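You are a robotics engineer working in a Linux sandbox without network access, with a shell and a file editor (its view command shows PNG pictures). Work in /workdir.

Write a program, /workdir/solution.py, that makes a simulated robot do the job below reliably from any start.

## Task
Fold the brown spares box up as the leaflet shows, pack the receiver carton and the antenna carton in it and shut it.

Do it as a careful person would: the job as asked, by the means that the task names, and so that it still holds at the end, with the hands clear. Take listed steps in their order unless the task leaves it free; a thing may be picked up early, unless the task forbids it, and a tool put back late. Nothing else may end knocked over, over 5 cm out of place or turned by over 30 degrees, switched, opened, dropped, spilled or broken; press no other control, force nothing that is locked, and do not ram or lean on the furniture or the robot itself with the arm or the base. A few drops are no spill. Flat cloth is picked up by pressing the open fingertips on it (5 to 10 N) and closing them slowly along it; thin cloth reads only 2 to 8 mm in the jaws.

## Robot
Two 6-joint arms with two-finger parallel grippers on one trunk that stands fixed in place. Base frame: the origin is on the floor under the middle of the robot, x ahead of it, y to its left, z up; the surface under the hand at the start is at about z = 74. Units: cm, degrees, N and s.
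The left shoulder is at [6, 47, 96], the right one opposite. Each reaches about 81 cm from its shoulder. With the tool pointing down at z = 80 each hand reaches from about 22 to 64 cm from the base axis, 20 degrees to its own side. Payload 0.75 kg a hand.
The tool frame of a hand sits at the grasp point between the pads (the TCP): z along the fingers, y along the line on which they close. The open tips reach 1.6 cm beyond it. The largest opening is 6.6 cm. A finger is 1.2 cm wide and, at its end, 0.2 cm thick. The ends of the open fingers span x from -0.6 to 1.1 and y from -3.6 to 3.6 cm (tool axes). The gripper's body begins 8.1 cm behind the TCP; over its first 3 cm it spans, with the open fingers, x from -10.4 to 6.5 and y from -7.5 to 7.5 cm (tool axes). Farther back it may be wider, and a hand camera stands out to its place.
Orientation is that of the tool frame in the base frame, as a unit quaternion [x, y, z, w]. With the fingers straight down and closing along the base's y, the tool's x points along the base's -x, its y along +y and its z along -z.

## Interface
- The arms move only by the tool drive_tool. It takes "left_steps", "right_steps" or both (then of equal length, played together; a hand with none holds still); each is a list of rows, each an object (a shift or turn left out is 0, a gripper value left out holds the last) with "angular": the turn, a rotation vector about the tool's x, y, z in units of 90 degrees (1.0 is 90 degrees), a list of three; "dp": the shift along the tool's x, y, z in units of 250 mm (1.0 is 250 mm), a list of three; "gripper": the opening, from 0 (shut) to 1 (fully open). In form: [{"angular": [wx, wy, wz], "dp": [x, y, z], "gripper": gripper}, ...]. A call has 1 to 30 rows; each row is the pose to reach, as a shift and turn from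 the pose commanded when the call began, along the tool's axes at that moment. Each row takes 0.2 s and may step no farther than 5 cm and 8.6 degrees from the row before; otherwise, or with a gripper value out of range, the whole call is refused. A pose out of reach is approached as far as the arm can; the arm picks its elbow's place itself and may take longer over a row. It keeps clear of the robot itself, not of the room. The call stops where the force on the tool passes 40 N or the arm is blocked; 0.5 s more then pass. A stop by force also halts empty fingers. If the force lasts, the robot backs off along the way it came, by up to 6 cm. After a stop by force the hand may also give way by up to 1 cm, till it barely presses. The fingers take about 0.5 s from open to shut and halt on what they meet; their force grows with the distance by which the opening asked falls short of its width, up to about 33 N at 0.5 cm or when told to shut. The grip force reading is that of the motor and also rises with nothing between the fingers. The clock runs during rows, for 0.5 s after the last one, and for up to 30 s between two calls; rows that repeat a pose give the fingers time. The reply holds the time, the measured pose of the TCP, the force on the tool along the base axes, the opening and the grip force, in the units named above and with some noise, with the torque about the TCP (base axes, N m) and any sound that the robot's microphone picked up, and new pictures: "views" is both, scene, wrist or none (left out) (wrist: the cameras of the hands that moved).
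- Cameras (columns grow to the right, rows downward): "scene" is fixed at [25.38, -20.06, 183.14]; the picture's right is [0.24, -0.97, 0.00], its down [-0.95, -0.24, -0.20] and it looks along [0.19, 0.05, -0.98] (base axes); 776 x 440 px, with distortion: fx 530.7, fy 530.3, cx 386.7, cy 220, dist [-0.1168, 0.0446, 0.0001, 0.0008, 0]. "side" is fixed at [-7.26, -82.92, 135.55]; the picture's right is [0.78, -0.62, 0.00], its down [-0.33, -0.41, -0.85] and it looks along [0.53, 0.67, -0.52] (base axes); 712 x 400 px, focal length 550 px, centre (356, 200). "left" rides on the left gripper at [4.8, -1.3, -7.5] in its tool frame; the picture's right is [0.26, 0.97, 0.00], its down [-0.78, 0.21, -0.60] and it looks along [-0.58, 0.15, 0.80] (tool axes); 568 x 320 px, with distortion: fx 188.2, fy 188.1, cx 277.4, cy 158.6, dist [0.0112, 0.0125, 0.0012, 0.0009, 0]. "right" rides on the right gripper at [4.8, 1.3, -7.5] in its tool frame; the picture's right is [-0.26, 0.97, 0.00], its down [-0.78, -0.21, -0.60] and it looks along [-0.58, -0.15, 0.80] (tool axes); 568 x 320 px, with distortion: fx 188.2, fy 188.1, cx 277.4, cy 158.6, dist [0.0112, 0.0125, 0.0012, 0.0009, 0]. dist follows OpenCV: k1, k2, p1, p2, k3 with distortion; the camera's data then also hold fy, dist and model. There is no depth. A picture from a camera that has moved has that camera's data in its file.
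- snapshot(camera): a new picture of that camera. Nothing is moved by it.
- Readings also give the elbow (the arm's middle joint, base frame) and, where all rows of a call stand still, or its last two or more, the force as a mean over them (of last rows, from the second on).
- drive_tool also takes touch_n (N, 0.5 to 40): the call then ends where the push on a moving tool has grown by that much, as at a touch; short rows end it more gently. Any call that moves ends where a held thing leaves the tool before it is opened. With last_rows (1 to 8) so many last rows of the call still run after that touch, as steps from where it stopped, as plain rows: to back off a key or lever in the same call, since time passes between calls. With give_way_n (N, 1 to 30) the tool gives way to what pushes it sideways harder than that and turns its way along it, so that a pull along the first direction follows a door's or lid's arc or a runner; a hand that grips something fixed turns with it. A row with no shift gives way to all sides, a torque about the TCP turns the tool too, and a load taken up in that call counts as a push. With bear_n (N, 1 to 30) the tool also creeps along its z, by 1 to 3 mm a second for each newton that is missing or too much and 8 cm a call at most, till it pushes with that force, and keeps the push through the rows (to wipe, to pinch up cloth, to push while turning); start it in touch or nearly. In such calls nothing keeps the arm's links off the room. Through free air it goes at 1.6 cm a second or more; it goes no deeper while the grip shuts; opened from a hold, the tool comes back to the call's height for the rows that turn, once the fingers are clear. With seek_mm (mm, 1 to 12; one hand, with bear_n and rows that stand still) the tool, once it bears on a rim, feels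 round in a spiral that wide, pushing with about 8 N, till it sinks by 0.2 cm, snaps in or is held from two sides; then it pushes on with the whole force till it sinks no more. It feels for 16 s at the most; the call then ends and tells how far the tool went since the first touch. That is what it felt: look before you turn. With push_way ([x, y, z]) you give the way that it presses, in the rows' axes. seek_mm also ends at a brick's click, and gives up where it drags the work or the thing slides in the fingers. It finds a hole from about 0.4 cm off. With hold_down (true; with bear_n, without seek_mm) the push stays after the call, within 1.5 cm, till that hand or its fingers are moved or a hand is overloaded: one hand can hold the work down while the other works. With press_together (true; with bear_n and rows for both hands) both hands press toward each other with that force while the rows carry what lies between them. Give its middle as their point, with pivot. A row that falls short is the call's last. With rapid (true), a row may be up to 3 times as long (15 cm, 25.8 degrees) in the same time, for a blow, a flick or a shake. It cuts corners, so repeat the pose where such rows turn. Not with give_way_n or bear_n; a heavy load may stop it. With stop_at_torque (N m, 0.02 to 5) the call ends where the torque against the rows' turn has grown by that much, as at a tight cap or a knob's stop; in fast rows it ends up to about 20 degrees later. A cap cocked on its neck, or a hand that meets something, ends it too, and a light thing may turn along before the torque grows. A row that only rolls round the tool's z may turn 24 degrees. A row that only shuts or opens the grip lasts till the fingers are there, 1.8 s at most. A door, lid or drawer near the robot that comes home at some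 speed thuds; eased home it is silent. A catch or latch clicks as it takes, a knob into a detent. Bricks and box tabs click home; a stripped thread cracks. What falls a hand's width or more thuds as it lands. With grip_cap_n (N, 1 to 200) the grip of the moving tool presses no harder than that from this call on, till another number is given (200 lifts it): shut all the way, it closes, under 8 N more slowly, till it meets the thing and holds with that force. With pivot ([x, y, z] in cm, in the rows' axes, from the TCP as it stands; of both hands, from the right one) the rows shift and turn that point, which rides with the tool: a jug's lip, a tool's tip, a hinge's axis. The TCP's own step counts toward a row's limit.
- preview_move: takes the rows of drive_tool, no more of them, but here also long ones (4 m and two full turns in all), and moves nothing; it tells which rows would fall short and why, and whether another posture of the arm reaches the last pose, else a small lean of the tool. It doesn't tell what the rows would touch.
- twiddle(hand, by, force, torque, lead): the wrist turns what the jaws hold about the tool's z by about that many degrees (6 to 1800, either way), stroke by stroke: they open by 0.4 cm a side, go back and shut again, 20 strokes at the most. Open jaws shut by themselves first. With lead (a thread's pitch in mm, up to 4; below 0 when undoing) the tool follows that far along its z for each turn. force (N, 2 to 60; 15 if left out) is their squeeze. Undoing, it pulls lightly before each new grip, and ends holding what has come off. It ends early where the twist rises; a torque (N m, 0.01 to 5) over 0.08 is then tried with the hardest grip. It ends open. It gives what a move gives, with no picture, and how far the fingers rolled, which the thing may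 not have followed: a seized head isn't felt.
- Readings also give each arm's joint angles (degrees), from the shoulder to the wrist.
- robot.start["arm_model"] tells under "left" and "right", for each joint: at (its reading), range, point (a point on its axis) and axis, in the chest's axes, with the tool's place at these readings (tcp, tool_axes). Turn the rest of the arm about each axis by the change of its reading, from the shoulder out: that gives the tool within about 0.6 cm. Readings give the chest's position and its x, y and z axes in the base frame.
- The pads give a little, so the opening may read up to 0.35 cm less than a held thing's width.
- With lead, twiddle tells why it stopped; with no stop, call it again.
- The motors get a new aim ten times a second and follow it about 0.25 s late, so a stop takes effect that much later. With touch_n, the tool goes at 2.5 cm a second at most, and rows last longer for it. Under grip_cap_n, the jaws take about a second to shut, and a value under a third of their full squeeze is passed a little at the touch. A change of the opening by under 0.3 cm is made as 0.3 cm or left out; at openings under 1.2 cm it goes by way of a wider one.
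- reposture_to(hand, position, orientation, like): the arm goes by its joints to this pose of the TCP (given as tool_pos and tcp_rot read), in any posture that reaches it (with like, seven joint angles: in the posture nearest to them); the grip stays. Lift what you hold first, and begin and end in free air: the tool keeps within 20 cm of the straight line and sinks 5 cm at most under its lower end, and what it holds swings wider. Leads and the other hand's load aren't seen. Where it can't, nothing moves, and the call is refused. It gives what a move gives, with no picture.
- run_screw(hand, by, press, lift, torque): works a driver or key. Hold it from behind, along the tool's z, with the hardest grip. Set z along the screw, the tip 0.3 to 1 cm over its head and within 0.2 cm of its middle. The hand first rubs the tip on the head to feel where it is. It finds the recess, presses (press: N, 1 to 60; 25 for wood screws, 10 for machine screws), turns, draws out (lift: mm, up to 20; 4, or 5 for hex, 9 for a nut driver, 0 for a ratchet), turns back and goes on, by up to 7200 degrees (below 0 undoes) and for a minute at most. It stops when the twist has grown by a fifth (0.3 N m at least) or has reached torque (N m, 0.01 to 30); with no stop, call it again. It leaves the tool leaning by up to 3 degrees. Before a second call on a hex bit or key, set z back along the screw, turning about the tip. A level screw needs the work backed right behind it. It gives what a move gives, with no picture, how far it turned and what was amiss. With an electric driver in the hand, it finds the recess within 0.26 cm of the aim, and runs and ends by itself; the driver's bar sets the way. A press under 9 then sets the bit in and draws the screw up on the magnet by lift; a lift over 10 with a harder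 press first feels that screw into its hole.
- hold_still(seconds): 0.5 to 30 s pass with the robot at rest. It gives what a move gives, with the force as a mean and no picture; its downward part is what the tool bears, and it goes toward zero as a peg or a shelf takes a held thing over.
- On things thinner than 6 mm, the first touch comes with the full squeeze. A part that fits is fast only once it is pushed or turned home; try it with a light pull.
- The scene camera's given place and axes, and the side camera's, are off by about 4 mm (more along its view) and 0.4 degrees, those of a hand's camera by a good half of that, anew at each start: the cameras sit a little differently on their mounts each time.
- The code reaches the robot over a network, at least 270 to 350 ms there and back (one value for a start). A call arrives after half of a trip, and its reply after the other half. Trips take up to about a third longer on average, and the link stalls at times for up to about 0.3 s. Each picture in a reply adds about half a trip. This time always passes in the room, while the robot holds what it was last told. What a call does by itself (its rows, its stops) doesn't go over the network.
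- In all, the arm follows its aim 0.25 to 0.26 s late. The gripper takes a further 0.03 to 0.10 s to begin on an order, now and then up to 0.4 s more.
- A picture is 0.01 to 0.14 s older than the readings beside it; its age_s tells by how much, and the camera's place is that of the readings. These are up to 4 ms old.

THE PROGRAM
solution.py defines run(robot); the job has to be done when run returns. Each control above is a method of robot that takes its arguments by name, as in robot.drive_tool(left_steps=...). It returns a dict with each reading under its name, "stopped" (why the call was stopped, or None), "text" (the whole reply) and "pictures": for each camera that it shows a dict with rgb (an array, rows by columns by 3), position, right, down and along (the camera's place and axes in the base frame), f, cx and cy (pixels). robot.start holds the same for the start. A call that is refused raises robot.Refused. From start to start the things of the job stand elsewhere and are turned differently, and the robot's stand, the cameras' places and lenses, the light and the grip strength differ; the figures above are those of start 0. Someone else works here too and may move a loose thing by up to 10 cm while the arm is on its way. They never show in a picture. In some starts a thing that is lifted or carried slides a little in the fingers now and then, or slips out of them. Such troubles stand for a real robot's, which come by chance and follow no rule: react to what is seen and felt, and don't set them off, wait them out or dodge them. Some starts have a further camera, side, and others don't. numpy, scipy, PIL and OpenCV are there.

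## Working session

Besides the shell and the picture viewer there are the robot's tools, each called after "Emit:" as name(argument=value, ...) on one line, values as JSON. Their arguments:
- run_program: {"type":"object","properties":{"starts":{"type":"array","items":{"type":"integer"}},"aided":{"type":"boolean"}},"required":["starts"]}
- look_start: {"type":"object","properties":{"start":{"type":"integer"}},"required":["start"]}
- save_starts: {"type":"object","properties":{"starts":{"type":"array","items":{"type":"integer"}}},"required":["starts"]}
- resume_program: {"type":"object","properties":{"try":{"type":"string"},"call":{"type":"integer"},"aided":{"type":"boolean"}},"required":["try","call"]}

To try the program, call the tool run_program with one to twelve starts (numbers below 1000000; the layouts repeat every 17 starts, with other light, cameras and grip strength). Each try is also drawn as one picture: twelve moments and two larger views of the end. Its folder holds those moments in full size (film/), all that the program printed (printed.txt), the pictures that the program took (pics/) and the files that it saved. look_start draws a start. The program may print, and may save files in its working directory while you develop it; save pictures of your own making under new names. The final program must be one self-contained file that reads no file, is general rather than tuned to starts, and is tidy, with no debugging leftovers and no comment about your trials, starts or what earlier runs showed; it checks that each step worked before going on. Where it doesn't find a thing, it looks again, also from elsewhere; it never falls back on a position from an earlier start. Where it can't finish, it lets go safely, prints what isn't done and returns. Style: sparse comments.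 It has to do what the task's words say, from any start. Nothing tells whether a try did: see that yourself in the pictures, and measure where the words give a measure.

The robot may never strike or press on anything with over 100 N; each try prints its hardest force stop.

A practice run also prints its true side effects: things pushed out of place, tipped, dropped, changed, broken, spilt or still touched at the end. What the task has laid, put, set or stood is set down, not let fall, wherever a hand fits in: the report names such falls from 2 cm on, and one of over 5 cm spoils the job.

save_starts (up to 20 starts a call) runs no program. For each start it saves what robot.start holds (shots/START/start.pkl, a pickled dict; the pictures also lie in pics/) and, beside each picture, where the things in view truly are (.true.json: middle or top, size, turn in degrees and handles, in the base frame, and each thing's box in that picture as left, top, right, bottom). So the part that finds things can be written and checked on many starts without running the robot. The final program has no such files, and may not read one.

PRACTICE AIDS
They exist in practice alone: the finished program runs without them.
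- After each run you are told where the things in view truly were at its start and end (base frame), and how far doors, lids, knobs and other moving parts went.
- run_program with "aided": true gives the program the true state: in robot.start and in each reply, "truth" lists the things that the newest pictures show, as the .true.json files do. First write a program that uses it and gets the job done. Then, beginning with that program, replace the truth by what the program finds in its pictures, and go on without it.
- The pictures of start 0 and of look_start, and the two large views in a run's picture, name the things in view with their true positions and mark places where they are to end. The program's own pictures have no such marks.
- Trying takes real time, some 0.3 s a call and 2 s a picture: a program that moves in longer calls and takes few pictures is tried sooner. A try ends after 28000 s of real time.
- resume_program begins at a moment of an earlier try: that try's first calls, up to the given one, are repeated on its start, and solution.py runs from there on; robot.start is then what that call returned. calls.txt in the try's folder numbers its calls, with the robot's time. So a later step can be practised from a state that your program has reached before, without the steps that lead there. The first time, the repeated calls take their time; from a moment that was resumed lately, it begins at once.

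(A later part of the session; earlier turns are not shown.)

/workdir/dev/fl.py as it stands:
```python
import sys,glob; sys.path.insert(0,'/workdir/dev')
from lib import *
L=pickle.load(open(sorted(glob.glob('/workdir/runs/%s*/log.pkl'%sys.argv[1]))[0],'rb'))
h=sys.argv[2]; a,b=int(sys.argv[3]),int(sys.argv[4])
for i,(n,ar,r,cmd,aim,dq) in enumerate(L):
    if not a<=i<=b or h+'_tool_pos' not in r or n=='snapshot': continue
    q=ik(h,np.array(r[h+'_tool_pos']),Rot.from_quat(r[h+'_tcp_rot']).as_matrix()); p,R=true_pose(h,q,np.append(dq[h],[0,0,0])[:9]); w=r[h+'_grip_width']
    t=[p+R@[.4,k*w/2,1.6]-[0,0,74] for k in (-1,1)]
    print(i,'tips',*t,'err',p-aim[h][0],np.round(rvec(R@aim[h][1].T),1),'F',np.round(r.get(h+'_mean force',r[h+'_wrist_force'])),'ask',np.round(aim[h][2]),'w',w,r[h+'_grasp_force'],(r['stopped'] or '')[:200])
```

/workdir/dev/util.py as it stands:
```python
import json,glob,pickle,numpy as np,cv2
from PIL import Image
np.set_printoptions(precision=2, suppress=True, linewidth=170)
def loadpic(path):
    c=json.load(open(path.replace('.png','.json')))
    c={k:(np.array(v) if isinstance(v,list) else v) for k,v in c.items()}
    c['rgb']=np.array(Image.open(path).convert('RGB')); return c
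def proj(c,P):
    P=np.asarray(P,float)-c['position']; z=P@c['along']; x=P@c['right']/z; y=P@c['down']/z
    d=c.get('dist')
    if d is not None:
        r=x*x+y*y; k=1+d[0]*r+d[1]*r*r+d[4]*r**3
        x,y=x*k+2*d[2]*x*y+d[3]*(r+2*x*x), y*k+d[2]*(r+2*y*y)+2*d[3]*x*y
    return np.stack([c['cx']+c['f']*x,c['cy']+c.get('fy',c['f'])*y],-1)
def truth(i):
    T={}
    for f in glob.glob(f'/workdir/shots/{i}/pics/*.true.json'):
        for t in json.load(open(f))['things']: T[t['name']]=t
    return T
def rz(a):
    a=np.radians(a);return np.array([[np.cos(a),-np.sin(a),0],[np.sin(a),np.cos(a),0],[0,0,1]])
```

Emit:
run_program(starts=[38,27,22], aided=true)

```text
start 38: the program ran to its end; ended at 1308 s after 533 calls; force stops 0; side effects: none; picture: runs/064_start38/film.png
truly, at the start (base frame, cm): brown spares box middle [47.3, -31.6, 74.2], turned 166.0 degrees; receiver carton middle [34.9, 8.1, 74.8], turned -129.0 degrees; brown spares box inside top [47.2, -31.7, 74.3], turned 166.0 degrees; antenna carton middle [45.0, 4.9, 74.8], turned 84.0 degrees; brown spares box right side middle [36.6, -28.8, 74.1], turned to -0.0 degrees (shut 90.0, open 0.0); brown spares box back wall middle [44.4, -42.7, 74.2], turned to 0.0 degrees (shut 90.0, open 0.0); brown spares box right back ear middle [33.8, -39.7, 74.1], turned to 0.0 degrees (shut 90.0, open 0.0); brown spares box right front ear middle [39.4, -17.9, 74.2], turned to -0.0 degrees (shut 90.0, open 0.0); brown spares box left side middle [58.0, -34.3, 74.1], turned to -0.0 degrees (shut 90.0, open 0.0); grey cell spacer middle [54.0, 28.5, 75.0], turned -90.0 degrees; brown spares box left back ear middle [55.1, -45.2, 74.1], turned to 0.0 degrees (shut 90.0, open 0.0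); brown spares box inner wall middle [51.7, -14.3, 74.1], turned to 0.0 degrees (shut 90.0, open 0.0); brown spares box front wall middle [50.2, -20.4, 74.1], turned to -0.0 degrees (shut 90.0, open 0.0); brown spares box lid middle [41.7, -53.4, 74.2], turned to -0.0 degrees (shut 90.0, open 0.0); brown spares box right lid wing middle [32.0, -51.2, 74.2], turned to 0.0 degrees (shut 90.0, open 0.0); brown spares box wall top middle [51.0, -17.3, 74.1], turned to 0.0 degrees (shut 90.0, open 0.0)
truly, at the end (base frame, cm): brown spares box middle [33.2, 23.8, 74.1], turned -179.0 degrees; receiver carton middle [30.9, 52.9, 74.8], turned 180.0 degrees; brown spares box inside top [33.2, 23.6, 74.3], turned -179.0 degrees; antenna carton middle [30.3, 43.0, 74.8], turned 0.0 degrees; brown spares box wall top middle [33.1, 32.1, 79.9], turned to 86.4 degrees (shut 90.0, open 0.0); brown spares box right front ear middle [27.9, 32.0, 77.0], turned to 89.6 degrees (shut 90.0, open 0.0); brown spares box front wall middle [33.1, 32.4, 77.0], turned to 89.5 degrees (shut 90.0, open 0.0); brown spares box inner wall middle [33.1, 31.7, 77.1], turned to 92.8 degrees (shut 90.0, open 0.0); brown spares box left front ear middle [38.4, 32.2, 77.0], turned to 89.6 degrees (shut 90.0, open 0.0); brown spares box right side middle [25.0, 23.7, 77.0], turned to 89.1 degrees (shut 90.0, open 0.0); brown spares box left side middle [41.4, 23.9, 77.0], turned to 89.0 degrees (shut 90.0, open 0.0); brown spares box right back ear middle [28.1, 15.5, 77.0], turned to 91.9 degrees (shut 90.0, open 0.0); brown spares box left back ear middle [38.6, 15.3, 77.0], turned to 86.7 degrees (shut 90.0, open 0.0); cell holder middle [56.0, 47.0, 79.4], turned -90.0 degrees; grey cell spacer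 middle [54.0, 28.5, 75.0], turned -90.0 degrees; lithium cell middle [53.5, 63.7, 77.9], turned 90.0 degrees
truly, parts that move: brown spares box right side turns from 90 (shut) to 0 (open) degrees: -0 at the start, -0 to 135.3 on the way, 89.1 at the end; brown spares box back wall turns from 90 (shut) to 0 (open) degrees: 0 at the start, 0 to 30.8 on the way, 2.2 at the end; brown spares box right back ear turns from 90 (shut) to 0 (open) degrees: 0 at the start, -1.8 to 167.7 on the way, 91.9 at the end; brown spares box right front ear turns from 90 (shut) to 0 (open) degrees: -0 at the start, -1.8 to 152.7 on the way, 89.6 at the end; brown spares box left side turns from 90 (shut) to 0 (open) degrees: -0 at the start, -0 to 132 on the way, 89 at the end; brown spares box left back ear turns from 90 (shut) to 0 (open) degrees: 0 at the start, 0 to 158.6 on the way, 86.7 at the end; brown spares box inner wall turns from 90 (shut) to 0 (open) degrees: 0 at the start, 0 to 110.5 on the way, 92.8 at the end; brown spares box front wall turns from 90 (shut) to 0 (open) degrees: -0 at the start, -0.6 to 90.6 on the way, 89.5 at the end
Trouble (put the antenna carton aside): the antenna carton is not in the jaws
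Trouble (fold the far wing in): the way of the right arm is barred
Trouble (fold the far wing in): the way of the right arm is barred
Trouble (fold the far wing in): the way of the right arm is barred
Trouble (fold the far wing in): the way of the right arm is barred
Not done: fold the far wing in, fold the near wing in, fold the flap in, pack the receiver carton, pack the antenna carton, shut the lid

start 27: the program ran to its end; ended at 1923 s after 824 calls; force stops 1, the hardest at 40 N; side effects: none; picture: runs/064_start27/film.png
truly, at the start (base frame, cm): brown spares box middle [40.5, 1.7, 74.1], turned 164.0 degrees; receiver carton middle [33.3, 29.1, 74.8], turned -5.0 degrees; brown spares box inside top [40.5, 1.6, 74.3], turned 164.0 degrees; antenna carton middle [49.5, 29.9, 74.8], turned -103.0 degrees; orange t-shirt middle [48.3, -67.2, 78.0], its own corners (two of the hem, then the upper outer ends) [[49.3, -55.5, 74.2], [50.2, -68.3, 74.2], [37.9, -57.1, 74.2], [55.4, -59.9, 74.1]], the middle of its top edge [45.9, -80.6, 74.5], 13% lying open; brown spares box inner wall middle [45.5, 18.9, 74.1], turned to 0.0 degrees (shut 90.0, open 0.0); brown spares box right front ear middle [33.1, 15.6, 74.1], turned to -0.0 degrees (shut 90.0, open 0.0); brown spares box wall top middle [44.6, 15.9, 74.1], turned to -0.0 degrees (shut 90.0, open 0.0); brown spares box lid flap middle [31.4, -30.0, 74.1], turned to 0.0 degrees (shut 90.0, open 0.0); grey cell spacer middle [54.0, 48.5, 75.0], turned -90.0 degrees; brown spares box front wall middle [43.7, 12.8, 74.1], turned to -0.0 degrees (shut 90.0, open 0.0); blue pack lid middle [62.7, 48.5, 75.7], turned -90.0 degrees; brown spares box left lid wing middle [43.8,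 -23.0, 74.1], turned to 0.0 degrees (shut 90.0, open 0.0); brown spares box left front ear middle [54.2, 9.5, 74.1], turned to -0.0 degrees (shut 90.0, open 0.0); brown spares box right side middle [29.9, 4.8, 74.1], turned to -0.0 degrees (shut 90.0, open 0.0)
truly, at the end (base frame, cm): brown spares box middle [40.0, 3.1, 74.1], turned -178.0 degrees; receiver carton middle [39.7, 0.3, 75.1], turned 2.0 degrees; brown spares box inside top [40.1, 3.0, 74.3], turned -178.0 degrees; antenna carton middle [39.4, 6.6, 75.1], turned -178.0 degrees; grey cell spacer middle [54.0, 48.5, 75.0], turned -90.0 degrees; orange t-shirt middle [48.3, -67.2, 78.0], its own corners (two of the hem, then the upper outer ends) [[49.3, -55.5, 74.2], [50.2, -68.3, 74.2], [37.9, -57.1, 74.2], [55.4, -59.9, 74.1]], the middle of its top edge [45.9, -80.6, 74.5], 13% lying open; brown spares box wall top middle [39.8, 11.5, 79.9], turned to 86.7 degrees (shut 90.0, open 0.0); brown spares box right front ear middle [34.5, 11.3, 77.0], turned to 89.6 degrees (shut 90.0, open 0.0); brown spares box front wall middle [39.8, 11.8, 77.0], turned to 89.5 degrees (shut 90.0, open 0.0); brown spares box inner wall middle [39.8, 11.1, 77.1], turned to 92.6 degrees (shut 90.0, open 0.0); brown spares box left front ear middle [45.1, 11.6, 77.0], turned to 89.6 degrees (shut 90.0, open 0.0); brown spares box lid middle [40.4, -7.3, 86.4], turned to 54.1 degrees (shut 90.0, open 0.0); brown spares box right lid wing middle [32.6, -5.3, 86.2], turned to 89.3 degrees (shut 90.0, open 0.0); blue pack lid middle [62.7, 48.5, 75.7], turned -90.0 degrees
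truly, parts that move: brown spares box inner wall turns from 90 (shut) to 0 (open) degrees: 0 at the start, 0 to 106.6 on the way, 92.6 at the end; brown spares box right front ear turns from 90 (shut) to 0 (open) degrees: -0 at the start, -3.1 to 149.2 on the way, 89.6 at the end; brown spares box wall top turns from 90 (shut) to 0 (open) degrees: -0 at the start, -0.1 to 97.4 on the way, 86.7 at the end; brown spares box lid flap turns from 90 (shut) to 0 (open) degrees: 0 at the start, -7.3 to 112.4 on the way, 62.2 at the end; brown spares box front wall turns from 90 (shut) to 0 (open) degrees: -0 at the start, -0.2 to 90.5 on the way, 89.5 at the end; brown spares box left lid wing turns from 90 (shut) to 0 (open) degrees: 0 at the start, 0 to 161.7 on the way, 88.1 at the end; brown spares box left front ear turns from 90 (shut) to 0 (open) degrees: -0 at the start, -0.1 to 143.3 on the way, 89.6 at the end; brown spares box right side turns from 90 (shut) to 0 (open) degrees: -0 at the start, -0 to 136.1 on the way, 89.1 at the end
Trouble (shut the lid): the lid sprang open
Trouble (shut the lid): the flap did not go in
Trouble (shut the lid): stopped in row 9 (right hand): the force on the tool passed its limit at 40 N (the readings are from after the stop); the commanded pose is now the measured one
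Trouble (shut the lid): the box was moved
Not done: shut the lid

start 22: the program ran to its end; ended at 1511 s after 643 calls; force stops 0; side effects: none; picture: runs/064_start22/film.png
truly, at the start (base frame, cm): brown spares box middle [49.6, -15.7, 74.1], turned 179.0 degrees; receiver carton middle [38.9, 11.6, 74.8], turned 9.0 degrees; brown spares box inside top [49.6, -15.9, 74.3], turned 179.0 degrees; antenna carton middle [53.1, 12.2, 74.8], turned -152.0 degrees; brown spares box right side middle [38.6, -15.4, 74.1], turned to -0.0 degrees (shut 90.0, open 0.0); brown spares box right front ear middle [38.8, -4.2, 74.1], turned to -0.0 degrees (shut 90.0, open 0.0); brown spares box right back ear middle [38.3, -26.7, 74.1], turned to 0.0 degrees (shut 90.0, open 0.0); brown spares box inner wall middle [50.0, 2.2, 74.1], turned to -0.0 degrees (shut 90.0, open 0.0); brown spares box wall top middle [49.9, -1.0, 74.1], turned to -0.0 degrees (shut 90.0, open 0.0); brown spares box front wall middle [49.8, -4.2, 74.1], turned to -0.0 degrees (shut 90.0, open 0.0); brown spares box back wall middle [49.3, -27.2, 74.1], turned to -0.0 degrees (shut 90.0, open 0.0); brown spares box right lid wing middle [39.1, -38.3, 74.1], turned to 0.0 degrees (shut 90.0, open 0.0); brown spares box left side middle [60.6, -15.9, 74.1], turned to -0.0 degrees (shut 90.0, open 0.0); brown spares box lid middle [49.1, -38.2, 74.1], turned to 0.0 degrees (shut 90.0, open 0.0); brown spares box left front ear middle [60.8, -4.7, 74.1], turned to -0.0 degrees (shut 90.0, open 0.0); brown spares box left back ear middle [60.3, -27.2, 74.1], turned to 0.0 degrees (shut 90.0, open 0.0)
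truly, at the end (base frame, cm): brown spares box middle [40.3, 8.4, 74.1], turned -177.0 degrees; receiver carton middle [39.9, 5.1, 75.1], turned 2.0 degrees; brown spares box inside top [40.3, 8.2, 74.3], turned -177.0 degrees; antenna carton middle [40.1, 11.0, 75.1], turned -177.0 degrees; brown spares box wall top middle [39.9, 16.7, 79.9], turned to 89.6 degrees (shut 90.0, open 0.0); brown spares box right front ear middle [34.6, 16.4, 77.0], turned to 89.6 degrees (shut 90.0, open 0.0); brown spares box front wall middle [39.8, 17.1, 77.0], turned to 89.5 degrees (shut 90.0, open 0.0); brown spares box inner wall middle [39.9, 16.4, 77.0], turned to 89.7 degrees (shut 90.0, open 0.0); brown spares box lid flap middle [39.9, 15.9, 77.2], turned to 86.9 degrees (shut 90.0, open 0.0); brown spares box left front ear middle [45.1, 17.0, 77.0], turned to 89.6 degrees (shut 90.0, open 0.0); grey cell spacer middle [59.0, 38.5, 75.0], turned -90.0 degrees; brown spares box right side middle [32.2, 8.0, 77.0], turned to 89.4 degrees (shut 90.0, open 0.0); brown spares box right lid wing middle [32.6, 7.6, 77.5], turned to 88.7 degrees (shut 90.0, open 0.0); brown spares box lid middle [40.4, 7.7, 79.7], turned to 92.9 degrees (shut 90.0, open 0.0); cell holder middle [61.0, 57.0, 79.4], turned -90.0 degrees
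truly, parts that move: brown spares box right side turns from 90 (shut) to 0 (open) degrees: -0 at the start, -0 to 132.6 on the way, 89.4 at the end; brown spares box right front ear turns from 90 (shut) to 0 (open) degrees: -0 at the start, -0.1 to 147.6 on the way, 89.6 at the end; brown spares box right back ear turns from 90 (shut) to 0 (open) degrees: 0 at the start, 0 to 165.6 on the way, 89.5 at the end; brown spares box inner wall turns from 90 (shut) to 0 (open) degrees: -0 at the start, -0.1 to 107.7 on the way, 89.7 at the end; brown spares box wall top turns from 90 (shut) to 0 (open) degrees: -0 at the start, -0.1 to 97.5 on the way, 89.6 at the end; brown spares box front wall turns from 90 (shut) to 0 (open) degrees: -0 at the start, -0.2 to 90.5 on the way, 89.5 at the end; brown spares box back wall turns from 90 (shut) to 0 (open) degrees: -0 at the start, -0.3 to 90.4 on the way, 87.8 at the end; brown spares box right lid wing turns from 90 (shut) to 0 (open) degrees: 0 at the start, 0 to 159.5 on the way, 88.7 at the end
```

```bash
cd /workdir; F='look 0.[6-9][0-9] *\(([-0-9.,]*)\)\? *$'; python3 dev/brief.py 064_start38 | cut -c1-210 | sed -n '1,22p'; echo ...;  python3 dev/brief.py 064_start38 380 600 | cut -c1-210
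```

```text
#### /workdir/runs/064_start38
== [0] find the blank
[3] look 0.63 (47.3,-31.6,166) d(0.4,0.2,1) 
== [3] learn the arms' errors
[25] look 0.66 (47.3,-31.6,166) d(0.4,0.1,1) 
calibrated [225, 105, 78, 80, 105, 84, 127, 159, 74] 0.92 [-0.55 -0.03 -0.06  2.02  0.95  0.11  0.42  0.14  0.08] [ 0.36  0.14 -0.15 -1.84 -1.4   1.39 -0.61  0.22  0.05]
  edge 23.0 dense [-0.03 -0.05  0.  ]
[26] calibrated 
== [26] put the receiver carton aside
[27] scene receiver 35.0 8.5 51 0.85
[29] hover receiver 35.0 8.2 51 0.85 ([34.9, 8.1, 74.8], 51.0)
== [43] put the antenna carton aside
[45] scene antenna 45.2 5.0 84 0.76
  [46] NOTE ['left hand : row 20 (row 20: the arm is stretched; short by 1.9 cm and 3.0 degrees)']
[48] hover antenna 45.0 5.2 84 0.75 ([45.0, 4.9, 74.8], 84.0)
!! [53] the antenna carton is not in the jaws
[54] 
[59] look 0.67 (47.3,-31.6,166) 
  believed {}
[60] scene antenna 39.8 8.5 81 0.77
[63] hover antenna 39.5 8.8 81 0.57 ([39.7, 8.4, 74.8], 81.0)
== [77] lay the blank square
...
#### /workdir/runs/064_start38
```

```bash
cd /workdir; python3 dev/brief.py 064_start27 340 900 | cut -c1-210 | grep -v "rolled \|torque\|hover"
```

```text
#### /workdir/runs/064_start27
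```

```bash
cd /workdir; cat dev/brief.py; python3 dev/brief.py 064_start38 | cut -c1-210 | awk '/square the back ears/{p=1} p' | head -60
```

```text
import sys,glob,re
# brief.py RUN [from-pattern] [to-pattern]: compact log
d=sorted(glob.glob('/workdir/runs/%s*'%sys.argv[1]))
for d in d:
    print('####',d); on=len(sys.argv)<3; prev={}
    for l in open(d+'/dbg.txt'):
        if len(sys.argv)>2 and re.search(sys.argv[2],l): on=True
        if len(sys.argv)>3 and on and re.search(sys.argv[3],l): break
        l=l.rstrip().replace('np.float64','').replace('array','').replace('out of reach, approached as far as the arm can','').replace('; the commanded pose is now the measured one','')
        m=re.search(r'confirm (\S+) (\S+)',l)
        if m and float(m[1])-float(m[2])<0.03: continue
        if '|' in l:
            a,b=l.split('|'); f=dict(re.findall(r'(\w+)=(-?\d+)',b)); ch=' '.join(f'{k}={v}' for k,v in f.items() if abs(int(v)-int(prev.get(k,0)))>1); prev.update(f)
            e=re.search(r'd\((.*?),(.*?),(.*?)\)',b); big=e and (max(abs(float(e[1])),abs(float(e[2])))>0.35 or abs(float(e[3]))>1.5)
            if re.match(r'\[\d+\] (hover \(|above|rest|down|gripped)',a) and not big and not ch: continue
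            if 'rolled [' in a and '), ' in a: a=re.sub(r'\[\(\[.*?\]\), ','',a); a=re.sub(r'[\(\[\]\)]|(?<=\d),','',a)
            l=a+(re.sub(r' ?\w+=-?\d+','',b) if big or 'look' in a and not ch else '')+' '+ch
            l=re.sub(r' +',' ',l)
            if not big: l=re.sub(r' d\(.*?\)','',l)
        if on: print(l[:190])
== [410] square the back ears
[422] ear [-0.03 0.22 -0.4 ] ENb=168
[428] ear [ 0.24 0.04 -0.05] ENb=92 EFb=159
[434] look 0.95 ENb:89 EFb:89 (37.6,0.9,184) 
== [434] start the flap
[446] look 0.96 (34.3,8.1,185) 
[448] hover (0, -1) EFb=87
  torque [ 0.68 -0.61]
463 rolled 0.2 0.29 0.09 5.25 8.8 5.23 9.5, 5.19 9.1, 5.14 10.3, 5.12 8.4, 5.06 6.7, 5.02 5.2, 4.91 6.9 fla=45
[467] look 0.91 fla=20
== [467] fold the back wall up
[478] up 88 (33.1,23.6,185) d(-0.1,-15.3,-0) t18 bac=31 lid=15 fla=22
[490] look 0.83 (33.2,23.2,184) 
== [490] fold the far wing in
  [494] NOTE ['right hand : row 4 (row 4: joint 2 at its end (1 is at the shoulder); short by 0.9 cm and 0.0 degrees)']
!! [494] the way of the right arm is barred
[495] bac=6
[501] look 0.86 ENb=92
  believed {'SF': 89, 'SN': 89, 'inn': 92, 'ENb': 89, 'EFb': 89, 'ENf': 90, 'EFf': 90, 'fro': 90, 'top': 88, 'fla': 21}
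  [505] NOTE ['right hand : row 5 (row 5: joint 2 at its end (1 is at the shoulder); short by 0.9 cm and 0.0 degrees)']
!! [505] the way of the right arm is barred
[506] 
[512] look 0.86 (33.3,23.9,182) 
  believed {'SF': 89, 'SN': 89, 'inn': 92, 'ENb': 89, 'EFb': 89, 'ENf': 90, 'EFf': 90, 'fro': 90, 'top': 88, 'fla': 21}
  [516] NOTE ['right hand : row 7 (row 7: joint 2 at its end (1 is at the shoulder); short by 0.8 cm and 0.0 degrees)']
!! [516] the way of the right arm is barred
[517] 
[523] look 0.90 (33.2,23.7,181) 
  believed {'SF': 89, 'SN': 89, 'inn': 92, 'ENb': 89, 'EFb': 89, 'ENf': 90, 'EFf': 90, 'fro': 90, 'top': 88, 'fla': 21}
  [527] NOTE ['right hand : row 4 (row 4: joint 2 at its end (1 is at the shoulder); short by 1.0 cm and 0.0 degrees)']
!! [527] the way of the right arm is barred
[528] bac=2
```

```bash
cd /workdir; python3 dev/brief.py 064_start27 | cut -c1-210 | awk '/roll the front/{p=1} p' | grep -v "[0-9] rolled \|torque\|hover"
```

```text
== [365] roll the front wall over
[377] up (38.9,0.8,179) d(0.2,-0.6,0) ENf=86 EFf=85 fro=78 top=8 inn=27
[380] rest (39.0,0.8,179) d(0.1,-0.6,0) ENf=82 EFf=78 fro=38 inn=16
[384] above [-0.17 4.15 7.6 ] (39.0,0.8,179) d(0.1,-0.6,0) 
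[387] braced [-0.22 4.21 3.96] 2.25 0.1 (39.0,0.9,179) d(0.1,-0.7,0) SN=90 SF=91 ENf=86 EFf=87 fro=33
[390] up (39.1,0.9,179) d(0.0,-0.7,0) t1 ENf=90 EFf=90 fro=90 inn=24
  left the tool
[398] rolled [-4.41 0.01 0.42] 4.15 1.4 (39.2,0.8,178) d(-0.1,-0.6,-1) SF=90 top=97 inn=40
[406] shut 0.85 [-3.95 -8.26 2.01] 23.6 SN=88 SF=88 EFb=74 top=74 inn=106
[414] landed [ 4.73 -8.23 6.11] [-3.99 -8.53 2.04] (39.0,0.7,179) d(0.1,-0.6,0) 
  [416] NOTE ['heard: click, click']
[417] pressed [ 4.67 -8.15 5.93] [-0.6, -3.4, 19.4] [-4.05 -8.51 1.87] [-1.7, -0.9, 18.8] 23.9 (39.0,0.7,179) d(0.1,-0.6,0) top=84 inn=97
[426] open 5.05 [-4.1 -7.03 1.55] 0.0 (39.0,0.8,179) d(0.1,-0.7,0) inn=94
[429] look 0.93 fro:90 (39.0,0.8,179) d(0.3,-0.4,-0) 
== [429] square the back ears
[441] ear [ 0.11 0.17 -0.43] (39.0,0.8,179) d(0.3,-0.4,-0) ENb=164
[447] ear [ 0.16 -0.1 -0.1 ] (39.0,0.8,179) d(0.3,-0.4,-0) ENb=90 EFb=164
[453] look 0.96 ENb:89 EFb:89 (39.0,0.8,179) d(0.3,-0.4,-0) 
== [453] start the flap
[465] look 1.03 (34.4,7.8,182) 
[487] look 0.93 (34.6,8.0,182) d(0.2,-0.4,-1) fla=20
== [487] fold the back wall up
[498] up 88 (34.6,8.1,182) d(0.2,-0.5,-1) bac=87 lid=13 fla=26
[510] look 0.93 (34.6,8.1,182) d(0.1,-0.4,-0) fla=22
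== [510] fold the far wing in
[532] look 0.86 (34.4,8.2,181) d(0.2,-0.5,-1) 
[547] over [-0. 0.09 -0.16] (34.5,8.0,180) d(0.1,-0.3,-2) WF=162
[554] look 0.96 WF:91 (34.5,8.0,180) d(0.3,-0.4,-0) WF=88
== [554] fold the near wing in
[566] look 0.92 (38.2,8.7,179) d(0.3,-0.4,0) 
[590] look 0.87 (38.6,8.9,178) d(0.3,-0.4,-0) WN=22
[606] over [ 0.07 -0.26 0.01] (38.6,8.9,178) d(0.3,-0.4,-0) WN=161
[614] look 0.94 WN:91 (38.6,8.9,178) d(0.3,-0.4,-0) WN=90
== [614] fold the flap in
[629] over [-0.12 0.07 -0.02] fla=102
[638] look 0.96 (38.7,8.8,178) d(0.2,-0.4,-0) fla=55
[638] flap 55 [106 188 79 14 0] (38.7,8.8,178) d(0.2,-0.4,-0) 
== [638] pack the receiver carton
[644] gripped 5.05 15.7 [0.13 0.13 0.45] (38.7,8.8,178) d(0.2,-0.4,-0) 
[652] down 5.05 15.6 [0.1 0.15 0.84] (38.7,8.8,178) d(0.2,-0.4,-0) 
[657] look 0.93 (38.7,8.8,178) d(0.2,-0.4,-0) 
  carton [0.34 2.89 0.  ] 177 0.8446712 (([0.74, 2.8 , 1.1 ]), (-180.39999999999998), 0)
== [657] pack the antenna carton
[663] gripped 4.08 12.3 [-0. 0.06 0.41] (38.7,8.8,178) d(0.2,-0.4,-0) 
[671] down 4.08 12.5 [0.11 0.1 0.73] (38.7,8.8,178) d(0.2,-0.4,-0) 
[676] look 0.91 (38.7,8.8,178) d(0.2,-0.4,-0) 
  carton [ 0.5  -3.12  0.  ] 0 0.4669179 (([ 0.9, -3.1,  1.1]), (-0.39999999999997726), 0)
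== [676] shut the lid
[687] up (38.7,8.8,178) d(0.2,-0.4,-0) bac=90 fla=68
[689] rest (38.7,8.8,178) d(0.2,-0.4,-0) fla=55
[692] up (38.7,8.8,178) d(0.2,-0.4,-0) 
[694] bent (38.7,8.8,178) d(0.2,-0.4,-0) lid=28
[700] watch 65.5 55 (38.6,9.1,178) d(0.3,-0.6,0) lid=62 fla=53
[703] horn [-0.1 -7.57 6.54] (38.7,9.1,178) d(0.2,-0.6,0) fla=102
[705] in [-0.19 -7.2 5.23] (38.8,9.2,178) d(0.1,-0.7,0) lid=66 fla=110
[707] in [-0.23 -7.22 5.15] (38.8,9.4,178) d(0.1,-0.9,0) fla=112
[710] watch 80 90 (38.8,9.5,179) d(0.4,-0.6,0) bac=88 lid=78 fla=64
[713] shut [ 0.16 -6.02 6.27] (38.9,9.4,179) d(0.3,-0.5,0) lid=91 fla=-2
[719] look 0.69 bac:90 lid:80 (38.9,9.4,179) d(0.5,-1.1,-0) lid=58 fla=14
!! [719] the lid sprang open
[720] (38.9,9.4,179) d(0.5,-1.1,-0) 
[721] look 0.82 (38.9,9.4,179) d(0.5,-1.1,-1) 
  believed {'SF': 89, 'SN': 89, 'inn': 92, 'ENb': 89, 'EFb': 89, 'ENf': 90, 'EFf': 90, 'fro': 90, 'top': 88, 'fla': 90, 'WF': 91, 'WN': 91, 'bac': 90, 'lid': 80}
[731] up (38.9,9.4,179) d(0.5,-1.1,-1) bac=82
[733] bent (38.9,9.4,179) d(0.5,-1.1,-1) 
[739] watch 64 55 (38.9,9.4,179) d(0.2,-1.0,0) bac=85 lid=68
[742] horn [-0.42 -7.87 6.54] (39.0,9.4,178) d(0.1,-1.0,-1) bac=89 lid=57 fla=96
[744] in [-0.17 -7.54 5.17] (39.0,9.9,179) d(0.1,-1.5,0) lid=61 fla=109
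[746] in [-0.17 -7.51 5.16] (39.0,9.9,179) d(0.1,-1.5,0) lid=68 fla=112
[749] watch 80 55 (39.0,9.9,180) d(0.4,-0.9,0) bac=86 lid=76 fla=62
[752] watch 67 55 (39.0,9.9,180) d(0.2,-1.0,-0) lid=71
[755] horn [-0.01 -7.55 6.51] (39.1,10.0,180) d(0.1,-1.1,-0) lid=67 fla=100
[757] in [ 0.09 -7.32 5.13] (39.1,9.6,181) d(0.1,-0.7,1) lid=70
[759] in [ 0.04 -7.3 5.07] (39.2,9.6,180) d(-0.0,-0.6,-0) fla=103
[762] watch 80 55 (39.2,9.8,181) d(0.4,-1.0,0) lid=75 fla=62
[765] watch 64 55 (39.2,9.8,181) d(0.2,-1.2,1) lid=66
[768] horn [-0.26 -7.43 6.45] (39.2,9.9,181) d(0.2,-1.3,1) fla=101
[770] in [-0.23 -7.24 5.05] (39.4,10.0,181) d(0.0,-1.4,1) lid=69 fla=109
[772] in [-0.22 -7.23 5.02] (39.4,10.0,181) d(0.0,-1.4,1) lid=71 fla=111
[775] watch 76 55 (39.4,10.0,181) d(0.4,-1.0,0) lid=74 fla=64
!! [775] the flap did not go in
[776] (39.4,10.0,181) d(0.4,-1.0,0) 
[785] look 0.80 (39.4,10.1,181) d(0.5,-1.2,-0) lid=60
  believed {'SF': 89, 'SN': 80, 'inn': 92, 'ENb': 89, 'EFb': 89, 'ENf': 90, 'EFf': 90, 'fro': 90, 'top': 88, 'fla': 55, 'WF': 91, 'WN': 91, 'bac': 90, 'lid': 76}
  [787] confirm 0.79 0.75
[795] up (39.5,7.1,181) d(0.5,1.8,-0) bac=82 lid=56
[797] bent (39.5,7.1,181) d(0.5,1.8,-0) 
[803] watch 73 55 (39.7,7.4,181) d(0.1,-0.4,-1) bac=90 lid=86 fla=42
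[806] horn [ 0.05 -7.14 6.58] (39.6,6.2,182) d(0.3,0.8,0) bac=88 lid=89 fla=37
!! [807] stopped in row 9 (right hand): the force on the tool passed its limit at 40 N (the readings are from after the stop)
[808] (39.7,6.0,181) d(0.2,1.0,-1) fla=33
[817] look 0.82 (39.7,4.7,182) d(0.6,-1.1,1) fla=54
  believed {'SF': 89, 'SN': 80, 'inn': 92, 'ENb': 89, 'EFb': 89, 'ENf': 90, 'EFf': 90, 'fro': 90, 'top': 88, 'fla': 55, 'WF': 91, 'WN': 91, 'bac': 90, 'lid': 73}
  [819] confirm 0.59 0.30
!! [819] the box was moved
[820] (40.0,3.1,182) d(0.3,0.5,1) lid=54 fla=62
```

```bash
cd /workdir; for a in "064_start27 695 713" "063 695 713"; do set -- $a; echo == $1; python3 dev/fl.py $1 right $2 $3 | cut -c1-170;  python3 dev/fl.py $1 left 702 713 | cut -c1-170; done; grep "\] \(in\|horn\|watch\|shut\) " runs/064_start22/dbg.txt runs/061*/dbg.txt | sed 's/S[NF]=[0-9]* //g; s/E[NF][bf]=[0-9]* //g' | cut -c10-170; python3 dev/rep.py 064_start27 3 700 703 705 707 710 713
```

```text
== 064_start27
695 tips [38.48 -0.29  5.27] [38.62  4.4   8.59] err [-0.18  0.26  0.15] [0.3 0.2 0.1] F [-5. -6.  4.] ask [0. 0. 0.] w 5.75 0.9 
696 tips [38.47 -0.27  5.25] [38.6   4.42  8.57] err [-0.19  0.28  0.13] [0.3 0.1 0.2] F [-4. -7.  5.] ask [0. 0. 0.] w 5.75 0.4 
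697 tips [38.48 -0.25  5.25] [38.61  4.44  8.57] err [-0.18  0.3   0.13] [0.3 0.1 0.2] F [-4. -4.  3.] ask [0. 0. 0.] w 5.75 0.4 
698 tips [38.5 -0.4  4.7] [38.62  4.54  8.19] err [-0.16  0.2   0.04] [0.2 0.1 0.3] F [-5. -6.  4.] ask [0. 0. 0.] w 6.05 0.4 
699 tips [38.5  -0.38  4.67] [38.62  4.56  8.16] err [-0.16  0.22  0.01] [0.2 0.1 0.3] F [-4. -5.  4.] ask [0. 0. 0.] w 6.05 0.5 
701 tips [38.58 -0.43  4.56] [38.73  4.53  8.01] err [ 0.    0.09 -0.11] [-0.2 -0.1  0.3] F [1. 1. 2.] ask [0. 0. 0.] w 6.05 0.1 
702 tips [38.63 -0.47  4.69] [38.78  4.49  8.15] err [0.05 0.04 0.02] [-0.1 -0.2  0.1] F [-0. -3.  6.] ask [0. 0. 0.] w 6.05 0.6 
704 tips [38.64 -0.34  4.13] [38.85  4.83  7.86] err [0.07 0.08 0.64] [ 0.7 -0.1 -0.4] F [-6. -7.  9.] ask [0. 0. 0.] w 6.38 0.1 
706 tips [38.73 -0.11  4.03] [38.92  5.05  7.81] err [0.15 0.24 1.13] [ 1.2 -0.2 -0.3] F [-6. -9. 12.] ask [0. 0. 0.] w 6.4 0.9 
708 tips [38.73 -0.05  3.71] [38.94  5.11  7.49] err [0.16 0.3  0.81] [ 1.1 -0.3 -0.4] F [-4. -3.  9.] ask [0. 0. 0.] w 6.4 1.9 
709 tips [38.7  -0.18  3.3 ] [38.9   4.99  7.03] err [0.13 0.19 0.38] [ 0.8 -0.2 -0.4] F [-2. -2.  4.] ask [0. 0. 0.] w 6.38 0.4 
711 tips [38.68 -0.2   3.24] [38.88  4.98  6.96] err [0.11 0.17 0.32] [ 0.6 -0.1 -0.3] F [-0. -2.  4.] ask [0. 0. 0.] w 6.38 1.2 
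712 tips [38.61 -0.29  3.  ] [38.8   4.88  6.68] err [0.04 0.08 0.06] [ 0.4 -0.1 -0.2] F [-1. -1.  2.] ask [0. 0. 0.] w 6.35 0.2 
702 tips [39.24 16.04  6.54] [39.32 18.85  5.12] err [ 0.1   0.15 -0.04] [0.3 0.3 0.2] F [-5.  6. -0.] ask [-0. -2.  0.] w 3.15 0.0 
704 tips [39.33 15.66  5.23] [39.43 18.46  3.8 ] err [ 0.19 -0.13  0.04] [-0.  -0.1 -0.1] F [1. 2. 1.] ask [-0. -1.  0.] w 3.15 0.0 
706 tips [39.36 15.68  5.15] [39.46 18.49  3.72] err [ 0.22 -0.11 -0.04] [ 0.1 -0.2 -0.1] F [ 2.  1. -0.] ask [-0. -1.  0.] w 3.15 0.0 
708 tips [38.94 18.28  6.77] [39.02 21.09  5.36] err [-0.27  0.28 -0.41] [0.3 0.7 0.1] F [ 6. -2. -4.] ask [0. 0. 0.] w 3.15 0.1 
709 tips [39.32 25.16  8.62] [39.41 28.    7.16] err [-0.14 -0.3   0.01] [-0.2  0.5 -0.2] F [ 4. -2. -3.] ask [0. 0. 0.] w 3.2 0.1 
711 tips [39.15 14.91 11.08] [39.15 14.91 11.08] err [-0.13  0.04  0.08] [ 0.3  0.2 -0.4] F [-5.  5.  0.] ask [0. 0. 0.] w 0.0 25.5 
712 tips [39.14 14.89  6.27] [39.14 14.89  6.27] err [-0.16 -0.27  0.27] [-0.4  0.1 -0.1] F [-2.  0. 11.] ask [ 0.  0. -2.] w 0.0 25.8 
== 063
695 tips [37.88  0.21  5.25] [38.14  4.91  8.55] err [-0.38  0.24  0.12] [0.  0.3 0.2] F [-5. -6.  4.] ask [0. 0. 0.] w 5.75 0.0 
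696 tips [37.95  0.28  5.27] [38.22  4.98  8.6 ] err [-0.31  0.3   0.15] [0.3 0.1 0. ] F [-3. -6.  6.] ask [0. 0. 0.] w 5.76 1.1 
697 tips [37.96  0.31  5.28] [38.23  5.    8.6 ] err [-0.3   0.32  0.16] [0.3 0.1 0. ] F [-2. -3.  3.] ask [0. 0. 0.] w 5.75 0.1 
698 tips [38.2   0.26  5.01] [38.44  5.18  8.52] err [-0.09  0.3   0.36] [ 0.4 -0.5  0.1] F [-2. -2.  4.] ask [0. 0. 0.] w 6.05 0.9 
699 tips [38.2   0.26  4.98] [38.45  5.2   8.5 ] err [-0.09  0.31  0.34] [ 0.4 -0.6 -0.1] F [-1. -1.  4.] ask [0. 0. 0.] w 6.07 0.5 
701 tips [38.21  0.38  4.45] [38.43  5.36  7.91] err [-0.16 -0.01 -0.22] [-0.2  0.2  0.4] F [-5. -6.  4.] ask [0. 0. 0.] w 6.07 0.3 
702 tips [38.33  0.44  4.54] [38.55  5.4   8.  ] err [-0.05  0.04 -0.13] [-0.1 -0.1  0.3] F [-4. -6.  7.] ask [0. 0. 0.] w 6.05 0.5 
704 tips [38.5   0.53  4.05] [38.74  5.71  7.73] err [0.11 0.06 0.55] [ 0.3 -0.2  0. ] F [-3. -4.  6.] ask [0. 0. 0.] w 6.36 0.5 
706 tips [38.57  0.67  3.76] [38.82  5.86  7.47] err [0.18 0.14 0.84] [ 0.5 -0.3 -0.1] F [ -6. -10.  11.] ask [0. 0. 0.] w 6.38 0.7 
708 tips [38.55  0.59  3.22] [38.81  5.8   6.9 ] err [0.16 0.08 0.29] [ 0.2 -0.4 -0.3] F [-3. -3.  5.] ask [0. 0. 0.] w 6.38 0.1 
709 tips [38.55  0.59  3.2 ] [38.81  5.8   6.88] err [0.16 0.08 0.27] [ 0.2 -0.4 -0.3] F [-3. -3.  5.] ask [0. 0. 0.] w 6.38 0.3 
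711 tips [38.55  0.59  3.17] [38.81  5.8   6.85] err [0.16 0.08 0.24] [ 0.2 -0.4 -0.3] F [-2. -4.  5.] ask [0. 0. 0.] w 6.38 0.0 
712 tips [38.52  0.52  2.93] [38.78  5.73  6.56] err [ 0.14  0.02 -0.02] [-0.2 -0.2 -0.1] F [-1. -2.  2.] ask [0. 0. 0.] w 6.36 0.1 
702 tips [39.3  16.99  6.49] [39.4  19.81  5.06] err [ 0.11  0.21 -0.1 ] [0.1 0.3 0.5] F [-5.  6. -0.] ask [-0. -2.  0.] w 3.16 0.0 
704 tips [39.41 16.69  5.41] [39.54 19.5   3.97] err [0.22 0.01 0.22] [-0.1 -0.3  0.3] F [0. 2. 2.] ask [-0. -1.  0.] w 3.16 0.0 
706 tips [39.38 16.71  5.29] [39.5  19.49  3.87] err [0.2  0.01 0.11] [-0.1 -0.1  0.4] F [0. 3. 0.] ask [-0. -1.  0.] w 3.13 0.0 
708 tips [39.06 18.69  7.11] [39.21 21.54  5.67] err [-0.2  -0.19 -0.08] [ 0.3  0.4 -0.4] F [ 5. -4. -4.] ask [0. 0. 0.] w 3.2 0.0 
709 tips [39.24 26.06  8.42] [39.38 28.9   6.96] err [-0.4  -0.3  -0.19] [-0.2  0.3 -0. ] F [ 6. -2. -4.] ask [0. 0. 0.] w 3.2 0.1 
711 tips [39.39 15.34 10.93] [39.39 15.34 10.93] err [-0.04 -0.2  -0.07] [ 0.3  0.2 -0.1] F [-6.  6.  1.] ask [0. 0. 0.] w 0.0 25.7 
712 tips [39.24 15.86  5.95] [39.24 15.86  5.95] err [-0.19  0.02 -0.05] [-0.1  0.5  0.1] F [ 0. -1.  4.] ask [ 0.  0. -2.] w 0.0 26.0 
start22/dbg.txt:[343] shut 1.75 [-3.78 -8.08  2.1 ] 21.0 | (39.6,0.3,182) d(-0.7,-0.0,-0) fro=89 top=81 inn=86
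start22/dbg.txt:== [600] shut the lid
start22/dbg.txt:[624] watch 65.5 55 | (40.2,8.4,183) d(-0.6,-0.3,0) fro=90 top=90 inn=90 bac=90 lid=62 WN=89 WF=90 fla=55
start22/dbg.txt:[627] horn [-0.01 -7.54  6.33] | (40.2,8.4,183) d(-0.6,-0.3,0) fro=90 top=90 inn=90 bac=90 lid=62 WN=89 WF=90 fla=104
start22/dbg.txt:[629] in [ 0.1  -7.33  5.  ] | (40.3,8.4,183) d(-0.7,-0.3,0) fro=90 top=90 inn=90 bac=89 lid=69 WN=89 WF=90 fla=107
start22/dbg.txt:[631] in [ 0.1  -7.29  4.98] | (40.3,8.4,183) d(-0.7,-0.3,0) fro=90 top=90 inn=90 bac=90 lid=72 WN=89 WF=90 fla=110
start22/dbg.txt:[634] watch 76 90 | (40.3,8.4,183) d(-0.5,-0.2,-1) fro=90 top=90 inn=90 bac=88 lid=79 WN=89 WF=90 fla=95
start22/dbg.txt:[637] shut [ 0.17 -6.22  6.01] | (40.3,8.4,183) d(-0.5,-0.2,-1) fro=90 top=90 inn=90 bac=88 lid=92 WN=89 WF=90 fla=87
start46/dbg.txt:[473] shut 1.37 [-3.83 -8.4   1.75] 13.2 | (39.2,0.6,175) d(0.0,-0.5,-1) fro=90 top=71 inn=103
start46/dbg.txt:== [764] shut the lid
start46/dbg.txt:[788] watch 64 55 | (38.4,9.3,177) d(0.1,-0.2,-0) fro=90 top=91 inn=88 bac=90 lid=60 WF=88 fla=57
start46/dbg.txt:[791] horn [ 0.01 -7.6   6.46] | (38.5,9.4,177) d(-0.0,-0.3,-0) fro=90 top=91 inn=88 bac=90 lid=64 WF=88 fla=101
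start46/dbg.txt:[793] in [-0.2  -7.33  5.18] | (38.8,9.7,177) d(-0.3,-0.6,-0) fro=90 top=91 inn=88 bac=90 lid=68 WF=88 fla=109
start46/dbg.txt:[795] in [-0.19 -7.34  5.14] | (38.8,9.8,177) d(-0.3,-0.7,-0) fro=90 top=91 inn=88 bac=90 lid=72 WF=88 fla=111
start46/dbg.txt:[798] watch 78.0 90 | (38.8,9.8,177) d(0.1,-0.2,-0) fro=90 top=91 inn=88 bac=90 lid=77 WF=88 fla=97
start46/dbg.txt:[801] shut [ 0.23 -6.2   5.79] | (38.8,9.8,177) d(0.1,-0.2,-0) fro=90 top=91 inn=88 bac=88 lid=93 WF=88 fla=87
```

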